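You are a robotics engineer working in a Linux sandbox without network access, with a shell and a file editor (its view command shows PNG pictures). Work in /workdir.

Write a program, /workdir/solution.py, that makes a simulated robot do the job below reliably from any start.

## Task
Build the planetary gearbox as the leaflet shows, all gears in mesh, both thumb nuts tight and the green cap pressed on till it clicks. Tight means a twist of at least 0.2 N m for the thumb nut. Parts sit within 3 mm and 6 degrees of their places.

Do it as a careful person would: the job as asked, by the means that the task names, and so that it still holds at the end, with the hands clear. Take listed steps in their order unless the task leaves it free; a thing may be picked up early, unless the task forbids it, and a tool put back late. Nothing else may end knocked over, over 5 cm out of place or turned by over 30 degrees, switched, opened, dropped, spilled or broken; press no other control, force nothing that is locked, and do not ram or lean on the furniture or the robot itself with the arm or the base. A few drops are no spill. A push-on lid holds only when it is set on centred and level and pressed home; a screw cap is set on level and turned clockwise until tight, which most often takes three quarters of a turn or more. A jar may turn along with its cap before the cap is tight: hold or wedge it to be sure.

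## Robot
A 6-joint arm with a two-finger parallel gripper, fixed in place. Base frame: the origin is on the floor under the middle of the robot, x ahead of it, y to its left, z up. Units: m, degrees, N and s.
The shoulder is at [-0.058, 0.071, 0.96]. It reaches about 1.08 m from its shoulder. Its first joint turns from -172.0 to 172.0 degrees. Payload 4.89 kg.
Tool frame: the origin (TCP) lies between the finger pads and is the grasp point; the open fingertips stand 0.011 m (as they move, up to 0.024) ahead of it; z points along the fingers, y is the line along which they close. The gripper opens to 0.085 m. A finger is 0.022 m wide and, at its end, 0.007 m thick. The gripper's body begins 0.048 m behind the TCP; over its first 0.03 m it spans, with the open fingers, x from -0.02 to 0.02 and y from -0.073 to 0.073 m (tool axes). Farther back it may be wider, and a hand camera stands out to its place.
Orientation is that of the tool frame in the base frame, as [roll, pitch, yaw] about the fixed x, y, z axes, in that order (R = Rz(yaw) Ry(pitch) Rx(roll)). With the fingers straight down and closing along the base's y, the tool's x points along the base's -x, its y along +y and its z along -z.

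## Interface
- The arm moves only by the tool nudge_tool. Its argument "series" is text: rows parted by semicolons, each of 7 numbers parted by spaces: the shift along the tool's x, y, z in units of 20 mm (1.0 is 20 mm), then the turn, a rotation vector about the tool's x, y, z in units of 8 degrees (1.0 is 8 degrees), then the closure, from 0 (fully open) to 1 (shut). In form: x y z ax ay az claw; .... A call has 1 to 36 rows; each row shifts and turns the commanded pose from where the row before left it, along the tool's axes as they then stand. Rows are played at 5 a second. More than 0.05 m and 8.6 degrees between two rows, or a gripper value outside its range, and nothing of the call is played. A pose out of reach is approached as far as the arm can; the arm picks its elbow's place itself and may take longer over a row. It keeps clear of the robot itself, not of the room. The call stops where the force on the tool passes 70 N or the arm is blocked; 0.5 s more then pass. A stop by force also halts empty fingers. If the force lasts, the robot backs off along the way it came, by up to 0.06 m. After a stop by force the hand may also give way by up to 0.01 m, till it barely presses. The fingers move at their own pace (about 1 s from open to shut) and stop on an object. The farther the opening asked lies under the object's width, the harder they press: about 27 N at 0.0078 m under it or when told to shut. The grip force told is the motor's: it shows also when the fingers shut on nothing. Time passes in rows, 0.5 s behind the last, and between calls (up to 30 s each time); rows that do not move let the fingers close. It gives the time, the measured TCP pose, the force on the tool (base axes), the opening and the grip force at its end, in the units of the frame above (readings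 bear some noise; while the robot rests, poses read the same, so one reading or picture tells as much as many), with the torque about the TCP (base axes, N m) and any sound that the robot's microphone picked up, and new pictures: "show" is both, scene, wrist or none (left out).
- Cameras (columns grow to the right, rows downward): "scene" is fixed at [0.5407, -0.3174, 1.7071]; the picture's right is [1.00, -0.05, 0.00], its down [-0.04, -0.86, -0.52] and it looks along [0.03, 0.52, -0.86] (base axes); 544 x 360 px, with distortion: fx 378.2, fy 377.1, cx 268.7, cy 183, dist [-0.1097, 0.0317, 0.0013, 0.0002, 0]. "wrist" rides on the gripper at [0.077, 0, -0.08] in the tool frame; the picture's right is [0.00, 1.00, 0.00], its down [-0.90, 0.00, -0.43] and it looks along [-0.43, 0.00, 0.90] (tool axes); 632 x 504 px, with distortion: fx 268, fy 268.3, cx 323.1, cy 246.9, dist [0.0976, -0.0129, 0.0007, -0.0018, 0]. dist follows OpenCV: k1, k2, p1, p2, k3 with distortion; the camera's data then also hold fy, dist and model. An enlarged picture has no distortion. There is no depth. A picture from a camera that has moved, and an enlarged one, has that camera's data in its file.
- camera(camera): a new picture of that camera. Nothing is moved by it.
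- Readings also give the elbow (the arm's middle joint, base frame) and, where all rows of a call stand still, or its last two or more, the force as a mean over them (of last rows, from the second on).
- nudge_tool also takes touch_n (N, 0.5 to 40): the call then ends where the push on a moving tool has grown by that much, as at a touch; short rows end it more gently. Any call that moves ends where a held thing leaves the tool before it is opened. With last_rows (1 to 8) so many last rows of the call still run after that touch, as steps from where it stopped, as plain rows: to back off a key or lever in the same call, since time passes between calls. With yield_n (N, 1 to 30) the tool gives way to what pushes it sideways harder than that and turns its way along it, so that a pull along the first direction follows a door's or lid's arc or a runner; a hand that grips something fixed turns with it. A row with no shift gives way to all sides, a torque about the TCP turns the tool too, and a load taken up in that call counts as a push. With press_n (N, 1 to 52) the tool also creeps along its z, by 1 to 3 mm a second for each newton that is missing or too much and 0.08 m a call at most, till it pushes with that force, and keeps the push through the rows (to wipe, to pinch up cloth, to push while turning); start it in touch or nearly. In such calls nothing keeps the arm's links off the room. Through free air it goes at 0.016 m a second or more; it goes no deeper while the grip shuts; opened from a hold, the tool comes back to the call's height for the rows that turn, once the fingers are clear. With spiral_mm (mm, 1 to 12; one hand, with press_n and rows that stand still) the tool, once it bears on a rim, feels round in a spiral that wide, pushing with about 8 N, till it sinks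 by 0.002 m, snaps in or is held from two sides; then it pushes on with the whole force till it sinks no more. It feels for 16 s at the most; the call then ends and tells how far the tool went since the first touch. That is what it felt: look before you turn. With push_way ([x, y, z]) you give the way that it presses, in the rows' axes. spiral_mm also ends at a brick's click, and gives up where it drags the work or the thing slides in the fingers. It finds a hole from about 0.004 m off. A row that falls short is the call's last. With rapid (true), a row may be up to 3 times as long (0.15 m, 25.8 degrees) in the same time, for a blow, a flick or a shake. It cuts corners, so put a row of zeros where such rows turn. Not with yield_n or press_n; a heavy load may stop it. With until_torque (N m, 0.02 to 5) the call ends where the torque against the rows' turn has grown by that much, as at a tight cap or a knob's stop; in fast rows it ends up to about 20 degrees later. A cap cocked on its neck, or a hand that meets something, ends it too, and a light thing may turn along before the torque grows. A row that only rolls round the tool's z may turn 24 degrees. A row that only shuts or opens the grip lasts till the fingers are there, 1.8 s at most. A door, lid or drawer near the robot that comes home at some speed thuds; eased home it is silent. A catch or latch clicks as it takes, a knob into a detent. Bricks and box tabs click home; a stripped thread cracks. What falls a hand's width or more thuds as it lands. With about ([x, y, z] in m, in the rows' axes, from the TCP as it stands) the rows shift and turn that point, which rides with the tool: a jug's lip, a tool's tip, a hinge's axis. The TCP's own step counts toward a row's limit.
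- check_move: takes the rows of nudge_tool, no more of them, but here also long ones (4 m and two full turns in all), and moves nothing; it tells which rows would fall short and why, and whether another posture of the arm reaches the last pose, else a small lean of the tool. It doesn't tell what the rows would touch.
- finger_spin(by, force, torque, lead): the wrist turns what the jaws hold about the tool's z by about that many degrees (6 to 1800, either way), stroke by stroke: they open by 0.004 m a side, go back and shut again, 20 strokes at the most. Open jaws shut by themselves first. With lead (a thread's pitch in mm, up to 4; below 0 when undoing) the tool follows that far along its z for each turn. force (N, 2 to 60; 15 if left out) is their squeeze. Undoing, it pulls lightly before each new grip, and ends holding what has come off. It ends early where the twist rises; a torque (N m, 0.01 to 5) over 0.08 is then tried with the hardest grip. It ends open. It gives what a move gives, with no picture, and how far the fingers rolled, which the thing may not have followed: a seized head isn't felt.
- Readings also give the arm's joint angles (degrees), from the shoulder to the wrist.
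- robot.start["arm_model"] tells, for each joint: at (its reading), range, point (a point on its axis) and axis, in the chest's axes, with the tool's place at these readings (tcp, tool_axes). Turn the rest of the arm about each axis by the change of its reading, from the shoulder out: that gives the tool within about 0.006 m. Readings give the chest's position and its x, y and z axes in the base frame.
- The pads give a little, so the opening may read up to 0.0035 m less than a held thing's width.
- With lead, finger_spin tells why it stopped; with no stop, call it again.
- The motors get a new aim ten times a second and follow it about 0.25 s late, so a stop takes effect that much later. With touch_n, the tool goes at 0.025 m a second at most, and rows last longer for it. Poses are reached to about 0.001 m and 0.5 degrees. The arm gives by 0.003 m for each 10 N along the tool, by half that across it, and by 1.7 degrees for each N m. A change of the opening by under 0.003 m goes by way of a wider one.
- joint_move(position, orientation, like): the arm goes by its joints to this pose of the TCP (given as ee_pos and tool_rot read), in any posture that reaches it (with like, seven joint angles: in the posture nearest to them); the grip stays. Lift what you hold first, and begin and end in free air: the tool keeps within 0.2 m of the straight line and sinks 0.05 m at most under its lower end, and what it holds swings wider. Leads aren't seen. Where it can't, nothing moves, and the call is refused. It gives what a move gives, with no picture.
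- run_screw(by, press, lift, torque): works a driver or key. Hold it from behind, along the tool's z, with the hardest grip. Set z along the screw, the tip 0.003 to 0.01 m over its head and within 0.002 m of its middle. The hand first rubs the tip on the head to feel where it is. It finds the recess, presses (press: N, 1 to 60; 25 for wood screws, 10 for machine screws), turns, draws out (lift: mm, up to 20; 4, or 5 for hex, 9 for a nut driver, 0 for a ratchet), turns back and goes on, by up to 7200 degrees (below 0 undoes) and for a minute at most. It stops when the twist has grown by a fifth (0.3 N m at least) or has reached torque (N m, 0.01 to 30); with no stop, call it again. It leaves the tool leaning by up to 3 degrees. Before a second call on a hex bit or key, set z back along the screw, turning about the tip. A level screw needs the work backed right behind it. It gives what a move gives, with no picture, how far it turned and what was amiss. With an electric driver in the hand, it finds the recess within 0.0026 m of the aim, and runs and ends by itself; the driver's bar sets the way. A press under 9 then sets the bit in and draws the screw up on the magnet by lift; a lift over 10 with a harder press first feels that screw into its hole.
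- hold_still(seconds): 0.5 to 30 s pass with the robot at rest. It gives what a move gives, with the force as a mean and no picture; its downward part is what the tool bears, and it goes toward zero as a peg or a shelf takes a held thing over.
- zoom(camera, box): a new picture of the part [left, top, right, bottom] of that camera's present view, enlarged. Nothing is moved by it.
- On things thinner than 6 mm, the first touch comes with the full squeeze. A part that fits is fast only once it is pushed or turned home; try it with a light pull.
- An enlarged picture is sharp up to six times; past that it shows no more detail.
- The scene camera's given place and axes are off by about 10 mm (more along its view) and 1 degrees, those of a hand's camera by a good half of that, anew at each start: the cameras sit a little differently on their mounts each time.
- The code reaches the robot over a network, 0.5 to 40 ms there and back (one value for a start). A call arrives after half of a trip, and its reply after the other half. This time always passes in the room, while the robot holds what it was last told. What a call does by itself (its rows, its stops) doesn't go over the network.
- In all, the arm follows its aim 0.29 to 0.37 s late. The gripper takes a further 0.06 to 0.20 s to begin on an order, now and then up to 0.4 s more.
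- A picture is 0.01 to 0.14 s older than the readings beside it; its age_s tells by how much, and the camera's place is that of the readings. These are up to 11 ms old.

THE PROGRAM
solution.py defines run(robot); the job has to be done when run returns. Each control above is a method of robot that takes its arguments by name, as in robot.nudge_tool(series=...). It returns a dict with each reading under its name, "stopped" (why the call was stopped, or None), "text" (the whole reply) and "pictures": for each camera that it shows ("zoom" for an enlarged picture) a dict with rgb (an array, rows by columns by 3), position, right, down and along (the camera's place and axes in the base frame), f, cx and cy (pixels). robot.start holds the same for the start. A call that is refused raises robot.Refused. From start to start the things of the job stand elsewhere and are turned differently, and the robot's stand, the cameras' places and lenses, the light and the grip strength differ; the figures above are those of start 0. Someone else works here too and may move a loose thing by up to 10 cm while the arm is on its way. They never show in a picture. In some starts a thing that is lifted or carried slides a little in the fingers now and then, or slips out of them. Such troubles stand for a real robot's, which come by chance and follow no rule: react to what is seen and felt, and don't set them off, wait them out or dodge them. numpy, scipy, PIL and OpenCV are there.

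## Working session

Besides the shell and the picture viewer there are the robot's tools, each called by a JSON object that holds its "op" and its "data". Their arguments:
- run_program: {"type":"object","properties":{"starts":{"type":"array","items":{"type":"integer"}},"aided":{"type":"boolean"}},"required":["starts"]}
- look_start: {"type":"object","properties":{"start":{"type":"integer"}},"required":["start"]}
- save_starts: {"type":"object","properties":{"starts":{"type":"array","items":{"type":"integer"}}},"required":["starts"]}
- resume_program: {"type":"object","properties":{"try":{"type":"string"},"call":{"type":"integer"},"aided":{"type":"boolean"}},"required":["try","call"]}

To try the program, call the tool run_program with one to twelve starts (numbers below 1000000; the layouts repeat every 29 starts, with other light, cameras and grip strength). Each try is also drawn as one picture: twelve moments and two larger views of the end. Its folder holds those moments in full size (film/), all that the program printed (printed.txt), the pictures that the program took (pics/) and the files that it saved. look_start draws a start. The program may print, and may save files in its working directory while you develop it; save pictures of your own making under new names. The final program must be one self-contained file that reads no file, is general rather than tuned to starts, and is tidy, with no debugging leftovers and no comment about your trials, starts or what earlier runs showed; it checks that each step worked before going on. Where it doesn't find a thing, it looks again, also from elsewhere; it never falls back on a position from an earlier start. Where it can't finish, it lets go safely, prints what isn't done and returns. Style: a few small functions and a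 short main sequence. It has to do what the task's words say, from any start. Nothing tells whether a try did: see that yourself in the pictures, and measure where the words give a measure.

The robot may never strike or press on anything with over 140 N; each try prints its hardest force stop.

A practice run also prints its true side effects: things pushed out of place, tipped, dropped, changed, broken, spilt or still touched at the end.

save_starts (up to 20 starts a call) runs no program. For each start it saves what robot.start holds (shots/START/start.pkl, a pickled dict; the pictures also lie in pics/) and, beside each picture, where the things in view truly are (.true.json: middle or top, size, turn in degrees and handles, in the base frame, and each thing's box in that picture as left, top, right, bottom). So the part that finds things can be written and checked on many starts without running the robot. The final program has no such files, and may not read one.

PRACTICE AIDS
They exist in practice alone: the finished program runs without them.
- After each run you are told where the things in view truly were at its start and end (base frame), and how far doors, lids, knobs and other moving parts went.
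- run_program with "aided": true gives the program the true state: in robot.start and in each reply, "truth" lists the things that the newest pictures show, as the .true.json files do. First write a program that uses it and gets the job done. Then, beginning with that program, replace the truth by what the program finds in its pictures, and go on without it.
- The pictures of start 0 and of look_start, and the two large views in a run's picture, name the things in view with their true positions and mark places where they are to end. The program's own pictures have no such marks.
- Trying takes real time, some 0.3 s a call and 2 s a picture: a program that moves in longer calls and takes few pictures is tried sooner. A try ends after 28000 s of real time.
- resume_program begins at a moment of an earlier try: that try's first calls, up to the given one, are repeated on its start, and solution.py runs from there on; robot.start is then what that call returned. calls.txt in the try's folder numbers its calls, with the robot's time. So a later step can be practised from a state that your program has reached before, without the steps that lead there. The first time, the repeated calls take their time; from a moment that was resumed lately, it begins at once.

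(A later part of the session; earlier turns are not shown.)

```bash
cd /workdir && cat src/a_geom.py src/b_shape.py src/c_parts.py src/d_view.py
```

```text
"""Builds the two-stage planetary gearbox in the order of its leaflet.

Lengths are in millimetres and angles in degrees; a pose is a 4 x 4 matrix.
Every part is located by fitting the edges of its shape to hand-camera pictures.
"""
from collections import Counter, namedtuple
from contextlib import suppress

import cv2
import numpy as np
from scipy.optimize import least_squares
from scipy.spatial import cKDTree
from scipy.spatial.transform import Rotation


# ---------------------------------------------------------------- poses

def pose(x=0.0, y=0.0, z=0.0, yaw=0.0):
    return screw([x, y, z, 0, 0, yaw])


def screw(six):
    """The pose with this shift and this rotation vector."""
    T = np.eye(4)
    T[:3, :3] = cv2.Rodrigues(np.radians(np.asarray(six[3:], float)))[0]
    T[:3, 3] = six[:3]
    return T


def leaning(angle):
    return screw([0, 0, 0, 0, angle, 0])


def unscrew(T):
    return np.r_[T[:3, 3], Rotation.from_matrix(T[:3, :3]).as_rotvec(degrees=True)]


def inv(T):
    return np.linalg.inv(T)


def apply(T, points):
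    return np.asarray(points, float) @ T[:3, :3].T + T[:3, 3]


def nudged(T, six):
    """T shifted along the base axes and turned about its own origin."""
    step = screw(six)
    step[:3, 3] += T[:3, 3] - step[:3, :3] @ T[:3, 3]
    return step @ T


def at_height(T, z):
    return pose(z=z - T[2, 3]) @ T


def yaw_of(T):
    return np.degrees(np.arctan2(T[1, 0], T[0, 0]))


def tilt_of(T):
    return np.degrees(np.arccos(np.clip(T[2, 2], -1, 1)))


def wrap(angle, period=360.0):
    return (angle + period / 2) % period - period / 2


def apart(A, B):
    """Level distance between two poses."""
    return np.hypot(*(A[:2, 3] - B[:2, 3]))


def gap_between(points, others):
    return cKDTree(others).query(points)[0].min(initial=99)


def unit(v):
    return v / np.maximum(np.linalg.norm(v, axis=-1, keepdims=True), 1e-9)


# ---------------------------------------------------------------- shapes

def disc(radius, x=0.0, y=0.0, sides=36, phase=0.0):
    angles = np.radians(phase + np.arange(sides) * 360 / sides)
    return np.c_[x + radius * np.cos(angles), y + radius * np.sin(angles)]


def bar(*stations):
    """Outline that is symmetric about the x axis, from (x, half width) pairs."""
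    side = np.array(stations, float)
    return np.r_[side * [1, -1], side[::-1]]


def around(count, outline, low, high, phase=0.0):
    """Copies of a prism, spread evenly about the z axis."""
    return [(outline @ pose(yaw=phase + k * 360 / count)[:2, :2].T, low, high) for k in range(count)]


class Shape:
    """A union of upright prisms (outline, low, high), less holes that go right through.

    It looks the same after a turn by period (0 if it is round). Its edges are sampled at the
    given spacing, leaving out those within the radius vague.
    """

    def __init__(self, prisms, holes=(), period=360.0, spacing=0.7, vague=0.0):
        self.period = period
        self.corners = np.vstack([np.c_[o, np.full(len(o), z)] for o, *ends in prisms for z in ends])
        self.radius = np.hypot(*self.corners[:, :2].T).max()
        self.height = self.corners[:, 2].max()
        self.middle = np.array([0, 0, self.height / 2])
        self._rasterise(prisms, holes)
        walls = list(prisms)
        for hole in holes:
            beside = self._cell(hole[0] + 0.5 * unit(hole[0] - hole.mean(0)))
            walls.append((hole[::-1], self.low[beside], self.high[beside]))
        edges = np.concatenate([self._edge_samples(*wall, spacing) for wall in walls])
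        point, _, one, other = edges.transpose(1, 0, 2)
        buried = self.holds(point + 0.4 * one - 0.2 * other) | self.holds(point + 0.4 * other - 0.2 * one)
        self.edges = edges[~buried & self.holds(point - 0.2 * (one + other)) & (np.hypot(*point.T[:2]) >= vague)]
        self.core = self.edges[:, 0] - self.edges[:, 2] - self.edges[:, 3]
        self.cloud = point[np.unique(np.rint(point / 4), axis=0, return_index=True)[1]]

    def _cell(self, points):
        index = np.clip(np.rint((points[..., :2] + self.radius + 1) * 10), 0, len(self.low) - 1).astype(int)
        return index[..., 1], index[..., 0]

    def _rasterise(self, prisms, holes):
        size = int(20 * (self.radius + 1)) + 1
        self.low = np.full((size, size), np.inf, np.float32)
        self.high = -self.low
        for outline, low, high in list(prisms) + [(hole, None, None) for hole in holes]:
            corners = np.rint((outline + self.radius + 1) * 160).astype(np.int32)
            inside = cv2.fillPoly(np.zeros((size, size), np.uint8), [corners], 1, shift=4) > 0
            self.low[inside] = np.inf if low is None else np.minimum(self.low[inside], low)
            self.high[inside] = -np.inf if low is None else np.maximum(self.high[inside], high)

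    @staticmethod
    def _edge_samples(outline, low, high, spacing):
        """Rows of (point, direction, normal of one face, normal of the other face)."""
        up = np.array([0.0, 0.0, 1.0])
        corners = np.c_[outline, np.zeros(len(outline))]
        sides = np.roll(corners, -1, 0) - corners
        normals = unit(np.cross(sides, up))
        rows = []
        for corner, side, normal, before in zip(corners, sides, normals, np.roll(normals, 1, 0)):
            count = max(1, round(np.linalg.norm(side) / spacing))
            for share in (np.arange(count) + 0.5) / count:
                rows.append([corner + share * side + high * up, unit(side), normal, up])
                rows.append([corner + share * side + low * up, unit(side), normal, -up])
            if np.cross(before, normal)[2] > 0:
                rows += [[corner + z * up, up, normal, before] for z in np.arange(low + spacing / 2, high, spacing)]
        return np.array(rows)

    def holds(self, points):
        cell = self._cell(points)
        return (points[..., 2] > self.low[cell]) & (points[..., 2] < self.high[cell])

    def hides(self, points, eye):
        """Which of the points this shape hides from the eye, all in its own frame."""
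        rays = unit(eye - points)
        reach = np.hypot(self.radius, self.height / 2)
        nearest = ((self.middle - points) * rays).sum(1)
        steps = np.maximum(nearest - reach, 0.3)[:, None] + 2 * reach * np.linspace(0, 1, 48) ** 1.5
        return self.holds(points[:, None] + steps[..., None] * rays[:, None]).any(1)

    def seen_edges(self, eye):
        """Edge samples that show from the eye: outlines, and rims whose two faces both show."""
        point, way, one, other = self.edges.transpose(1, 0, 2)
        first, second = (((eye - point) * normal).sum(1) > 0 for normal in (one, other))
        edges = self.edges[(first != second) | (first & second & (way[:, 2] == 0))]
        return edges[~self.hides(edges[:, 0] + 0.2 * (edges[:, 2] + edges[:, 3]), eye)]


def gear_prisms():
    tooth = bar((11.5, 1.9), (14, 1.95), (15.5, 1.55), (17.2, 0.45))
    return [(disc(12), 0, 11.2)] + around(12, tooth, 1.9, 9.7)


def hexagon(across_flats):
    return disc(across_flats / np.sqrt(3), sides=6, phase=30)


SHAPES = {
    "base": Shape([(bar((-87.7, 57.7), (87.7, 57.7)), 10.65, 11.1), (disc(12.1), 11.1, 15.5), (disc(7.8), 15.5, 21.9),
                   (disc(3.9), 21.9, 89.2), (disc(1.8), 90.5, 91)]
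                  + around(2, disc(2.9, 70), 11.1, 68) + around(2, disc(2, 70), 68.8, 69.3), [], 180, 1.5),
    "carrier": Shape([(disc(14.7, sides=12), 0, 8)] + around(3, bar((10, 9), (30, 9)), 0, 8, 90)
                     + around(3, disc(8.9, 30), 0, 8, 90) + around(3, disc(4, 30), 8, 25.6, 90)
                     + around(3, disc(2.3, 30, sides=18), 27.7, 28.3, 90), [hexagon(16.6)], 120, 1),
    "short spacer": Shape([(disc(9, sides=72), 0, 11)], [disc(3.3)], 0),
    "long spacer": Shape([(disc(9, sides=72), 0, 18)], [disc(3.3)], 0),
    "ring": Shape([(disc(55, sides=180), 0, 11)] + around(2, bar((50, 7.45), (70, 7.45)), 0, 11)
                  + around(2, disc(10, 70, sides=60), 0, 11),
                  [disc(43), disc(3.25, 70), disc(3.25, -70)], 180, 2, vague=50),
    "planet": Shape(gear_prisms() + [(disc(8.5, sides=72), 11.2, 20.3)], [disc(4.25)], 30),
    "sun": Shape(gear_prisms() + [(disc(11.5), 11.2, 21.2), (hexagon(16), 21.2, 28.8)], [disc(4.25)], 60),
    "nut": Shape([(disc(8), 0, 4.1), (disc(12.8, sides=12), 4.1, 14.2)], [disc(3.5)], 30),
    "crank": Shape([(disc(14.1), 0, 8), (bar((-28, 9), (-9, 9)), 0, 8), (disc(9, -28), 0, 8),
                    (bar((9, 7), (37.5, 7)), 0, 8), (disc(7, 37.5), 0, 8), (disc(5.8, 37.5), 8, 29)],
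                   [hexagon(16.6)], 360, 1),
    "cap": Shape([(disc(11, sides=72), 0, 12), (disc(4.2), -0.3, 0)], [], 0),
}
FINGER = Shape([(bar((-12, 4.5), (12, 4.5)), 0, 60), (bar((-15, 12), (15, 12)) + [0, 12], 18, 75)], spacing=20)


def round_grips(width, height, step=15, phase=0, dislike=0.0):
    return [(pose(0, 0, height, yaw), width, dislike) for yaw in range(phase, 360, step)]


# Ways to hold each part: the hand's pose on it, the width there and how much that way is disliked.
GRIPS = {
    "carrier": [(pose(yaw=arm) @ pose(28, 0, 1.5, yaw), 18, dislike)
                for arm in (90, 210, 330) for yaw, dislike in ((180, 0), (0, 25))],
    "short spacer": round_grips(18, 2),
    "long spacer": round_grips(18, 5),
    "ring": [(pose(yaw=ear) @ pose(70, 0, 1.5, 180 + yaw), 20, abs(yaw) / 2)
             for ear in (0, 180) for yaw in (-20, 0, 20)]
            + [(pose(yaw=side + yaw) @ pose(48.5, 0, 1.5, way), 12.5, 20 + abs(yaw) / 2)
               for side in (90, 270) for yaw in range(-50, 51, 10) for way in (90, 270)],
    "planet": round_grips(17, 12.7) + round_grips(33.5, 2.5, 30, 15, dislike=60),
    "sun": round_grips(16, 22.5, 60, 30) + round_grips(23, 13, dislike=40) + round_grips(33.5, 2.5, 30, 15, dislike=70),
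    "nut": round_grips(25.5, 4.5, 30, 15),
    "crank": [(pose(-23, 0, 1.5), 18, 0), (pose(-23, 0, 1.5, 180), 18, 25)]
             + [(pose(37.5, 0, 12, yaw), 11.6, 70 + abs(wrap(yaw, 180))) for yaw in range(0, 360, 30)],
    "cap": round_grips(22, 2.5),
}

# Ways in which each part may lie other than upright: its tilt and the direction of the side that is down.
RESTS = {
    "carrier": [(90, 30), (106, 30), (180, 0)],
    "short spacer": [(90, 0)],
    "long spacer": [(90, 0)],
    "ring": [],
    "planet": [(90, 15), (128, 15), (180, 0)],
    "sun": [(113, 15), (113, 45), (180, 0)],
    "nut": [(42, 15), (90, 15), (180, 0)],
    "crank": [(90, 79), (90, -79), (122, 97), (122, -97), (163, 180)],
    "cap": [(90, 0), (180, 0)],
}
ON_POSTS = "short spacer", "long spacer", "ring"

# The leaflet's steps: the part, the direction of its place from the shaft and the height of its seat.
STEPS = [("carrier", 0, 16), ("short spacer", 0, 12), ("short spacer", 180, 12), ("ring", 0, 23),
         ("planet", 90, 24), ("planet", 210, 24), ("planet", 330, 24), ("sun", 0, 24),
         ("carrier", 0, 45), ("long spacer", 0, 34), ("long spacer", 180, 34), ("ring", 0, 52),
         ("planet", 90, 53), ("planet", 210, 53), ("planet", 330, 53), ("sun", 0, 53),
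         ("nut", 0, 63), ("nut", 180, 63), ("crank", 0, 74), ("cap", 0, 83)]

# How far over its seat a part may be let go: gears sink into mesh, nuts and the cap are fastened afterwards.
LEFT_PROUD = {"planet": 4.5, "sun": 4.5, "nut": 8.0, "cap": 3.5, "carrier": 1.5, "crank": 1.5}


# ---------------------------------------------------------------- fitting shapes to pictures

def even_grain(rgb):
    """The picture on a scale where its grain is alike in light and shade."""
    return 20 * np.sqrt(rgb.astype(np.float32) + 10)


class View:
    """An undistorted picture with its camera's pose and the (shape, pose) pairs that block it."""

    def __init__(self, picture, camera, blockers=()):
        self.rgb = np.ascontiguousarray(picture["rgb"])
        self.f, self.centre = picture["f"], np.array([picture["cx"], picture["cy"]])
        self.size = np.array(self.rgb.shape[1::-1])
        self.camera, self.blockers = camera, list(blockers)
        self.smooth = cv2.GaussianBlur(even_grain(self.rgb), (0, 0), 1.0)
        self.slopes = [cv2.Sobel(self.smooth, -1, dx, 1 - dx) / 8 for dx in (1, 0)]

    def project(self, points, camera=None):
        local = apply(inv(self.camera if camera is None else camera), points)
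        return local[..., :2] / local[..., 2:] * self.f + self.centre

    def shows(self, pixels):
        return ((pixels > 3) & (pixels < self.size - 4)).all(-1)

    def rays(self, pixels):
        return unit((pixels - self.centre) / self.f @ self.camera[:3, :2].T + self.camera[:3, 2])

    def on_level(self, pixels, z):
        """Where the rays of these pixels meet the height z."""
        rays = self.rays(pixels)
        return self.camera[:3, 3] + rays * (z - self.camera[2, 3]) / rays[..., 2:]

    def scale(self, T):
        """Pixels to the millimetre at this pose."""
        return self.f / max(apply(inv(self.camera), T[:3, 3])[2], 30)

    def clutter(self, points):
        """How much the colour varies over these points."""
        pixels = self.project(points).astype(np.float32)
        colours = cv2.remap(self.smooth, pixels[None], None, cv2.INTER_LINEAR, borderMode=cv2.BORDER_REPLICATE)[0]
        plane = np.c_[points[:, :2] - points[0, :2], np.ones(len(points))]
        return np.linalg.norm((colours - plane @ np.linalg.lstsq(plane, colours, rcond=None)[0]).std(0))

    def outline(self, shape, T):
        """The shape's visible edge points, with their pixels and outward normals in the picture."""
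        eye = self.camera[:3, 3]
        edges = shape.seen_edges(apply(inv(T), eye))
        for other, where in self.blockers:
            edges = edges[~other.hides(apply(inv(where) @ T, edges[:, 0]), apply(inv(where), eye))]
        point, way, one, other = edges.transpose(1, 0, 2)
        pixels, ahead, outside = (self.project(apply(T, point + 0.1 * d)) for d in (0, way, one + other))
        normals = unit(ahead - pixels)[:, ::-1] * [1, -1]
        normals *= np.sign(((outside - pixels) * normals).sum(1))[:, None]
        keep = self.shows(pixels) & (np.linalg.norm(ahead - pixels, axis=1) > 0.03 * self.scale(T))
        return point[keep], pixels[keep], normals[keep]

    def find_edges(self, pixels, normals, reach):
        """How far along each normal the likeliest edge lies, and how clear it is (0 to 1)."""
        steps = np.arange(-reach - 1, reach + 1.01, 0.5)
        where = (pixels[:, None] + steps[:, None] * normals[:, None]).astype(np.float32)
        dx, dy = (cv2.remap(slope, where, None, cv2.INTER_CUBIC) for slope in self.slopes)
        nx, ny = normals.T[:, :, None, None]
        slope = np.linalg.norm(dx * nx + dy * ny, axis=2)
        clean = np.maximum(slope - 1.5 * np.linalg.norm(dy * nx - dx * ny, axis=2), 0)[:, 1:-1]
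        left, here, right = slope[:, :-2], slope[:, 1:-1], slope[:, 2:]
        clean *= (here >= left) & (here > right)
        best = np.arange(len(pixels)), (np.sqrt(clean) * np.exp(-(steps[1:-1] / reach) ** 2)).argmax(1)
        bend = np.maximum(2 * here[best] - left[best] - right[best], 1e-6)
        offsets = steps[1:-1][best[1]] + np.clip(0.25 * (right[best] - left[best]) / bend, -0.25, 0.25)
        return offsets, clean[best] ** 2 / (clean[best] ** 2 + 1.5 ** 2)

    def match(self, shape, T, reach):
        """Edge points of the shape, the pixels where they are seen, normals and weights."""
        points, pixels, normals = self.outline(shape, T)
        if not len(points):
            return points, pixels, normals, np.zeros(0)
        offsets, weights = self.find_edges(pixels, normals, reach)
        return points, pixels + offsets[:, None] * normals, normals, weights

    def misfit(self, match, T, camera=None):
        points, pixels, normals, _ = match
        return ((self.project(apply(T, points), camera) - pixels) * normals).sum(1)

    def support(self, shape, T):
        """The share of the shape's edges that the picture bears out."""
        slack = max(1.0, 0.2 * self.scale(T))
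        match = self.match(shape, T, 2 * slack)
        if len(match[0]) < 20:
            return 0.0
        return np.mean(match[3] * np.exp(-0.5 * (self.misfit(match, T) / slack) ** 2))


FLAT, STANDING, UPRIGHT = ((50, 50, z, 0, 0, 50) for z in (0, 3, 50))
LYING, FREE = (50, 50, 3, 15, 15, 50), (50,) * 6


def refine(views, shape, T, freedom=UPRIGHT, reach=1.5):
    """Draws the shape onto the nearby edges; freedom is the expected error of each coordinate."""
    spread = np.array(freedom, float)
    axes = np.flatnonzero(spread)
    moved = np.zeros(len(axes))
    for share in (1, 1, 0.6, 0.35, 0.2, 0):
        rows, errors = [np.diag(3 / spread[axes])], [3 * moved / spread[axes]]
        if not shape.period:
            rows.append(30 * np.r_[0, 0, 0, T[:3, 2]][None, axes])
            errors.append([0.0])
        for view in views:
            pixels = np.clip(share * reach * view.scale(T), 2.5, 40)
            match = view.match(shape, T, pixels)
            error = view.misfit(match, T)
            weight = np.sqrt(match[3] / (1 + (3 * error / pixels) ** 2))
            slopes = [view.misfit(match, nudged(T, 0.01 * np.eye(6)[k])) - error for k in axes]
            rows.append(100 * np.array(slopes).T * weight[:, None])
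            errors.append(error * weight)
        step = np.zeros(6)
        step[axes] = np.linalg.lstsq(np.vstack(rows), -np.concatenate(errors), rcond=None)[0]
        moved += step[axes]
        T = nudged(T, step)
    return T, np.mean([view.support(shape, T) for view in views])


def edge_field(rgb):
    """Edge directions of a picture as doubled angles, so that clutter cancels."""
    dx, dy = (cv2.Scharr(even_grain(rgb), -1, k, 1 - k) / 32 for k in (1, 0))
    field = np.dstack([(dx * dx - dy * dy).sum(2), (2 * dx * dy).sum(2)])
    size = np.sqrt(np.linalg.norm(field, axis=2, keepdims=True))
    return cv2.GaussianBlur(field / (size * (size + 12) + 1e-6), (0, 0), 0.7)


def correlate(field, pixels, normals, span):
    """How well an outline agrees with the edge field at each shift of up to span pixels."""
    cells = np.rint(pixels).astype(int)
    corner, size = cells.min(0), np.ptp(cells, axis=0) + 1
    stencil = np.zeros((size[1], size[0], 2), np.float32)
    nx, ny = normals.T
    np.add.at(stencil, tuple((cells - corner).T[::-1]), np.c_[nx * nx - ny * ny, 2 * nx * ny] / len(cells))
    window = cv2.warpAffine(field, np.c_[np.eye(2), span - corner], tuple(int(s) for s in size + 2 * span))
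    return cv2.matchTemplate(window, stencil, cv2.TM_CCORR)


def search(view, shape, guesses, within, freedom=UPRIGHT):
    """The best fit of the shape that is turned like one of the guesses and lies near it."""
    grain = max(shape.radius / 45, 0.4)
    shrink = min(1.0, 1 / (grain * view.scale(guesses[0])))
    field = edge_field(cv2.resize(view.rgb, None, fx=shrink, fy=shrink, interpolation=cv2.INTER_AREA))
    span = int(within * view.scale(guesses[0]) * shrink) + 1
    found = []
    for T in guesses:
        _, pixels, normals = view.outline(shape, T)
        if len(pixels) < 20:
            continue
        _, score, _, place = cv2.minMaxLoc(correlate(field, (pixels + 0.5) * shrink - 0.5, normals, span))
        middle = apply(T, shape.middle)
        seen = view.on_level(view.project(middle) + (np.array(place) - span) / shrink, middle[2])
        found.append((score, pose(*(seen - middle)) @ T))
    found.sort(key=lambda item: -item[0])
    fits = [refine([view], shape, T, freedom, 3 * grain) for _, T in found[:3]]
    return max(fits, key=lambda fit: fit[1], default=(guesses[0], 0.0))


def turns(shape, T):
    """The pose T at every distinct turn of the shape about the vertical through its middle."""
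    period, step = (shape.period or 1, 5) if abs(T[2, 2]) > 0.99 else (360, 12)
    pivot = pose(*apply(T, shape.middle))
    return [pivot @ pose(yaw=yaw) @ inv(pivot) @ T for yaw in np.arange(0, period, step * min(1, 40 / shape.radius))]
```

```bash
cd /workdir && cat src/e_arm.py src/f_find.py
```

```text
# ---------------------------------------------------------------- the arm
# The hand's frame has its origin between the shut fingertips, z up the fingers, x towards the camera.

HAND_IN_TOOL = screw([0, 0, 24, 180, 0, 0])
FULL_OPENING = 85.0
ARM_ORIGIN, ARM_OFFSET = np.array([60.0, 0.0, 960.0]), 134.0
UPPER_ARM, FOREARM, WRIST_LENGTH, HAND_LENGTH = 425.0, 392.0, 100.0, 266.0
MOST_STRETCH, MOST_RECLINE = 0.99, 14.0

Posture = namedtuple("Posture", "stretch roll dip recline")


class Trouble(Exception):
    """A step did not work out, but may do so at another try."""


class Hopeless(Exception):
    """The job cannot be finished."""


def posture(hand):
    """How far the arm is stretched (1 is straight), its hand rolls, its wrist dips and its elbow leans back."""
    wrist = apply(hand, [0, 0, HAND_LENGTH]) - ARM_ORIGIN
    swing = np.arctan2(wrist[1], wrist[0]) - np.arcsin(min(1, ARM_OFFSET / np.hypot(*wrist[:2])))
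    side = np.array([-np.sin(swing), np.cos(swing), 0])
    out = unit(np.cross(side, hand[:3, 2]))
    forearm_end = wrist - ARM_OFFSET * side - WRIST_LENGTH * out
    roll = np.degrees(np.arctan2(out @ hand[:3, 1], -out @ hand[:3, 0]))
    span = np.linalg.norm(forearm_end)
    bend = np.arccos(min(1, (UPPER_ARM ** 2 + span ** 2 - FOREARM ** 2) / (2 * UPPER_ARM * span)))
    recline = np.degrees(bend - np.arccos(forearm_end[2] / span))
    return Posture(span / (UPPER_ARM + FOREARM), roll, -forearm_end[2], recline)


def reachable(hand):
    stretch, roll, dip, _ = posture(hand)
    return 0.19 < stretch < MOST_STRETCH and abs(roll) < 160 and dip < 55


def within_reach(hand):
    """The pose, shifted towards the robot or away from it as far as the arm needs."""
    outwards = unit((hand[:3, 3] - ARM_ORIGIN) * [1, 1, 0])
    for _ in range(200):
        stretch, _, _, recline = posture(hand)
        if stretch < MOST_STRETCH and recline < MOST_RECLINE:
            break
        hand = pose(*outwards * (3 if stretch < MOST_STRETCH else -3)) @ hand
    return hand


def rolled(point, roll=0.0):
    """The upright hand pose at this point that rolls the last joint so far."""
    return pose(*point, roll - posture(pose(*point)).roll)


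def hand_boxes(opening):
    """Low and high corners of boxes that enclose the half of the hand with positive y."""
    w = opening / 2
    boxes = np.array([(-11, w, 0, 11, w + 8, 20), (-11, w, 20, 11, w + 14, 40), (-19.5, w, 39, 19.5, w + 14, 72),
                      (-14, w, 42, 14, w + 33, 55), (-14, w, 55, 14, w + 42, 72), (-20, 0, 72, 20, 68, 102),
                      (-38, 0, 102, 38, 68, 125), (60, 0, 88, 100, 22, 130), (-62, 0, 105, 70, 22, 160),
                      (-45, 0, 125, 45, 45, 205), (-60, 0, 205, 60, 60, 330)])
    return boxes[:, :3], boxes[:, 3:]


def clearance(hand, opening, points):
    """The gap between the hand and the nearest of the points."""
    low, high = hand_boxes(opening)
    local = apply(inv(hand), points)[:, None]
    local[..., 1] = abs(local[..., 1])
    return np.maximum(low - local, local - high).max(2).min(initial=99)


def lowest_point(hand, opening):
    low, high = hand_boxes(opening)
    up = np.array([hand[2, 0], -abs(hand[2, 1]), hand[2, 2]])
    return hand[2, 3] + np.minimum(low * up, high * up).sum(1).min()


def picture_pose(picture):
    T = pose(*1000 * np.asarray(picture["position"]))
    T[:3, :3] = Rotation.from_matrix(np.c_[picture["right"], picture["down"], picture["along"]]).as_matrix()
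    return T


def between(start, goal, step):
    """Poses along the straight way, rolling the wrist the way that its joint allows."""
    roll = posture(goal).roll - posture(start).roll
    turn = unscrew(inv(start) @ goal @ pose(yaw=-roll))[3:]
    shift = goal[:3, 3] - start[:3, 3]

    def at(share):
        return pose(*share * shift) @ start @ screw([0, 0, 0, *share * turn]) @ pose(yaw=share * roll)

    angle = 100 * np.linalg.norm(unscrew(inv(start) @ at(0.01))[3:])
    count = int(np.ceil(max(np.linalg.norm(shift) / step, angle / 8 - 0.03, 1)))
    return [at((k + 1) / count) for k in range(count)]


class Arm:
    """Moves the hand in the base frame and takes pictures with its camera."""

    def __init__(self, robot):
        self.robot, self.aim, self.opening, self.heard = robot, np.eye(4), FULL_OPENING, ""
        self.note(robot.start)
        self.lens = robot.start["pictures"]["wrist"]
        self.mount = inv(self.hand) @ picture_pose(self.lens)

    def note(self, reply):
        tool = pose(*1000 * np.array(reply["ee_pos"]))
        tool[:3, :3] = Rotation.from_euler("xyz", reply["tool_rot"], degrees=True).as_matrix()
        self.reply, self.hand, self.width = reply, tool @ HAND_IN_TOOL, 1000 * reply["width"]
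        self.heard += str(reply.get("heard") or "")
        stopped = reply["stopped"] or next((reply[key] for key in reply if key.startswith("out of reach")), None)
        if stopped or np.linalg.norm(self.aim[:3, 3] - self.hand[:3, 3]) > 15:
            self.aim = self.hand
        return stopped

    def play(self, path, **options):
        """Follows the poses, one row each; returns why it was stopped, if it was."""
        for first in range(0, len(path), 36):
            rows = []
            for hand in path[first:first + 36]:
                step = unscrew(HAND_IN_TOOL @ inv(self.aim) @ hand @ inv(HAND_IN_TOOL))
                rows.append(" ".join(f"{v:.5f}" for v in (*step[:3] / 20, *step[3:] / 8,
                                                          1 - self.opening / FULL_OPENING)))
                self.aim = hand
            stopped = self.note(self.robot.nudge_tool(series=";".join(rows), **options))
            if stopped:
                return stopped
        return None

    def move(self, *goals, step=35.0, rest=0, **options):
        path = [self.aim]
        for goal in goals:
            path += between(path[-1], goal, step)
        return self.play(path[1:] + path[-1:] * rest, **options)

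    def creep(self, goal, gates, touch):
        """Straight to the goal or the first touch, slowly at those distances from it where things may meet."""
        way = self.aim[:3, 3] - goal[:3, 3]
        left = [np.linalg.norm(way) + 0.01]
        while left[-1] > 0:
            near = any(-3 < left[-1] - gate < 6 for gate in gates)
            left.append(max(0, left[-1] - (1.2 if near else 4)))
        return self.play([pose(*distance * unit(way)) @ goal for distance in left[1:]], touch_n=touch)

    def press(self, path, force, **options):
        """Follows the poses while pushing straight down."""
        down = -(self.aim @ inv(HAND_IN_TOOL))[2, :3]
        stopped = self.play(path, press_n=force, push_way=down.round(4).tolist(), **options)
        self.aim = self.hand
        return stopped

    def roll_to(self, roll, **options):
        """Sets the fingers, then turns the hand quickly about their axis."""
        angle = roll - posture(self.aim).roll
        return self.play([self.aim @ pose(yaw=yaw) for yaw in np.linspace(0, angle, int(abs(angle) / 23) + 2)], **options)

    def settle(self, goal):
        """Goes to a pose close by, as exactly as the arm can."""
        tool = goal @ inv(HAND_IN_TOOL)
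        angles = Rotation.from_matrix(tool[:3, :3]).as_euler("xyz", degrees=True)
        self.aim = goal
        self.note(self.robot.joint_move(position=(tool[:3, 3] / 1000).tolist(), orientation=angles.tolist(),
                                        like=self.reply["joint angles"]))

    def set_fingers(self, opening):
        self.opening = opening
        self.play([self.aim] * 2)

    def empty(self):
        return self.width < self.opening + 1.5

    def fingers(self):
        return [(FINGER, self.hand @ pose(yaw=yaw) @ pose(0, self.width / 2 + 3.5, -1)) for yaw in (0, 180)]

    def look(self, points, margin, blockers=()):
        """An enlarged picture that takes in the points and a margin round them."""
        lens = self.lens
        size = np.array(lens["rgb"].shape[1::-1])
        spread = np.reshape(points, (-1, 1, 3)) + np.c_[disc(margin, sides=8), np.zeros(8)]
        local = apply(inv(self.hand @ self.mount), spread.reshape(-1, 3))
        flat = np.clip(local[:, :2] / np.maximum(local[:, 2:], 1), -1.2, 1.2)
        pixels = flat * (1 + lens["dist"][0] * (flat ** 2).sum(1, keepdims=True)) * lens["f"] + [lens["cx"], lens["cy"]]
        half = np.clip((np.ptp(pixels, axis=0) / size).max(), 1 / 6, 1) * size / 2
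        middle = np.clip((pixels.min(0) + pixels.max(0)) / 2, half, size - half)
        reply = self.robot.zoom(camera="wrist", box=[int(round(v)) for v in (*middle - half, *middle + half)])
        return View(reply["pictures"]["zoom"], self.hand @ self.mount, [*blockers, *self.fingers()])


def facing(point, distance, ahead=0.0):
    """A hand pose that has the point this far under its fingertips, leaning out if it has to."""
    for lean in range(0, 60, 3):
        hand = rolled(point) @ leaning(lean) @ pose(-ahead, 0, distance)
        if posture(hand).stretch < 0.98:
            break
    return hand


# ---------------------------------------------------------------- finding things

# Height of each part's plainest face, and the ranges of its hue, saturation and brightness.
LOOKS = {
    "base": (11.1, (-20, 160), (0, 100), (0, 255)),
    "carrier": (8, (95, 120), (90, 255), (0, 255)),
    "short spacer": (11, (-20, 160), (0, 80), (140, 255)),
    "long spacer": (18, (-20, 160), (0, 80), (0, 135)),
    "ring": (11, (-20, 160), (0, 70), (0, 225)),
    "planet": (20.3, (5, 16), (85, 255), (0, 255)),
    "sun": (21.2, (17, 35), (100, 255), (0, 255)),
    "nut": (14.2, (15, 35), (75, 255), (0, 255)),
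    "crank": (8, (-10, 6), (85, 255), (0, 255)),
    "cap": (12, (50, 90), (70, 255), (0, 255)),
}


def has_colour(name, rgb):
    hsv = cv2.cvtColor(rgb, cv2.COLOR_RGB2HSV).astype(int)
    hsv[..., 0] = (hsv[..., 0] + 20) % 180 - 20
    low, high = np.transpose(LOOKS[name][1:])
    return ((hsv >= low) & (hsv <= high)).all(-1)


def looks_like(view, name, T):
    """Whether the picture has the part's colour where the part would be."""
    _, pixels, normals = view.outline(SHAPES[name], T)
    inside = (pixels - 1.2 * view.scale(T) * normals).astype(np.float32)
    return len(pixels) > 20 and has_colour(name, cv2.remap(view.rgb, inside[None], None, cv2.INTER_NEAREST)).mean() > 0.3


def convincing(name, support):
    """Whether a fit is good enough; grey parts need a better one, as shadows can pass for them."""
    return support > (0.62 if name in ON_POSTS else 0.4)


def sightings(view, name, table):
    """Poses, with their support, of the upright parts of one kind that a wide picture shows."""
    shape = SHAPES[name]
    rim = shape.edges[(shape.edges[:, 0, 2] == LOOKS[name][0]) & (shape.edges[:, 3, 2] > 0)]
    points, normals = rim[:, 0], rim[:, 2]
    grain = max(1.0, shape.radius / 35)
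    span = int(300 / grain)
    middle = view.on_level(view.size / 2, table + points[0, 2])
    corners = np.float32(view.size * [[0, 0], [1, 0], [1, 1], [0, 1]])
    level = np.float32((view.on_level(corners, middle[2]) - middle)[:, :2] / grain + span)
    field = edge_field(cv2.warpPerspective(view.rgb, cv2.getPerspectiveTransform(corners, level), (2 * span, 2 * span)))
    poses = turns(shape, np.eye(4))
    scores = np.array([correlate(field, apply(T, points)[:, :2] / grain + span, apply(T, normals)[:, :2], span)
                       for T in poses])
    best = scores.max(0)
    peaks = np.argwhere((best > 0.25) & (best == cv2.dilate(best, np.ones((31, 31)))))
    for row, column in peaks:
        T = pose(*middle[:2] + grain * np.array([column - span, row - span]), table) @ poses[scores[:, row, column].argmax()]
        if view.shows(view.project(apply(T, points))).mean() > 0.85 and looks_like(view, name, T):
            yield search(view, shape, turns(shape, T) if shape.period < 90 else [T], 3, STANDING)


def patches(view, name, table):
    """Places that stand out from their surroundings and have the part's colour and about its size."""
    shape = SHAPES[name]
    odd = np.linalg.norm(view.smooth - even_grain(cv2.medianBlur(view.rgb, 81)), axis=2) > 35
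    mask = cv2.morphologyEx(np.uint8(odd & has_colour(name, view.rgb)), cv2.MORPH_OPEN, np.ones((5, 5)))
    for contour in cv2.findContours(mask, cv2.RETR_LIST, cv2.CHAIN_APPROX_NONE)[0]:
        centre, radius = cv2.minEnclosingCircle(contour)
        T = pose(*view.on_level(np.array(centre), table + shape.height / 2) - shape.middle)
        if 0.6 < radius / view.scale(T) / np.hypot(shape.radius, shape.height / 2) < 1.4:
            yield T


def resting_poses(shape, tilt, side, place):
    """The shape lying over this place with that tilt and that side down, at every turn."""
    lying = leaning(tilt) @ pose(yaw=-side) @ pose(*-shape.middle)
    return turns(shape, pose(*place) @ pose(z=-apply(lying, shape.corners)[:, 2].min()) @ lying)


def tipped(shape, T):
    """The shape tipped over a little to each side."""
    return [T @ pose(*shape.middle) @ screw([0, 0, 0, x, y, 0]) @ pose(*-shape.middle) for x, y in disc(19, sides=8)]


def evidence(views, shape, T):
    """How many of the shape's edges the pictures bear out, less those that they lack."""
    return sum((view.support(shape, T) - 0.45) * len(view.outline(shape, T)[0]) for view in views)


def stereo_points(one, other):
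    """The places of the marks that both pictures show."""
    sift = cv2.SIFT_create(contrastThreshold=0.02)
    (marks, looks), (more, more_looks) = (sift.detectAndCompute(view.rgb, None) for view in (one, other))
    pairs = np.array([(marks[best.queryIdx].pt, more[best.trainIdx].pt)
                      for best, second in cv2.BFMatcher().knnMatch(looks, more_looks, k=2)
                      if best.distance < 0.7 * second.distance]).reshape(-1, 2, 2)
    first, second = one.rays(pairs[:, 0]), other.rays(pairs[:, 1])
    shift, across = other.camera[:3, 3] - one.camera[:3, 3], np.cross(first, second)
    depth = (np.cross(shift, second) * across).sum(1) / ((across ** 2).sum(1) + 1e-12)
    return (one.camera[:3, 3] + depth[:, None] * first)[(abs(unit(across) @ shift) < 2) & (depth > 100)]


def standing_sheet(points, table, centre):
    """The leaflet among these points: its pose (origin at its foot, x along it, z up it) and its width."""
    points = points[(points[:, 2] > table + 30) & (np.linalg.norm(points - centre, axis=1) < 650)]
    if len(points) < 30:
        raise Trouble("the leaflet is not in view")
    trios = points[np.random.default_rng(0).integers(len(points), size=(400, 3))]
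    normals = unit(np.cross(trios[:, 1] - trios[:, 0], trios[:, 2] - trios[:, 0]))
    near = abs(((points - trios[:, :1]) * normals[:, None]).sum(2)) < 5
    sheet = points[near[(near.sum(1) * (abs(abs(normals[:, 2]) - 0.45) < 0.35)).argmax()]]
    middle = sheet.mean(0)
    back = np.linalg.svd(sheet - middle, full_matrices=False)[2][2]
    back *= -np.sign(back[2])
    along = unit(np.cross(back, [0, 0, 1]))
    up = np.cross(along, back)
    ends = np.percentile((sheet - middle) @ along, [0.5, 99.5])
    T = pose(*middle + along * ends.mean() + up * (table - middle[2]) / up[2])
    T[:3, :3] = np.c_[along, back, up]
    return T, np.ptp(ends) + 50


def true_mount(views, mount, base):
    """The camera's mount and the base's pose that best explain pictures from many sides."""
    shape, hands = SHAPES["base"], [view.camera @ inv(mount) for view in views]
    fits = [search(view, shape, [base], 20, FREE)[0] for view in views]
    for reach in (4, 2.5):
        matches = [view.match(shape, T, reach) for view, T in zip(views, fits)]

        def errors(change):
            T = base @ pose(*change[6:])
            return np.concatenate([view.misfit(match, T, hand @ mount @ screw(change[:6])) * np.sqrt(match[3])
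                                   for view, match, hand in zip(views, matches, hands)])

        change = least_squares(errors, np.zeros(10), loss="soft_l1", f_scale=0.5).x
        mount, base = mount @ screw(change[:6]), base @ pose(*change[6:])
        fits = [base] * len(views)
        for view, hand in zip(views, hands):
            view.camera = hand @ mount
    return mount, base, [view.support(shape, base) for view in views]
```

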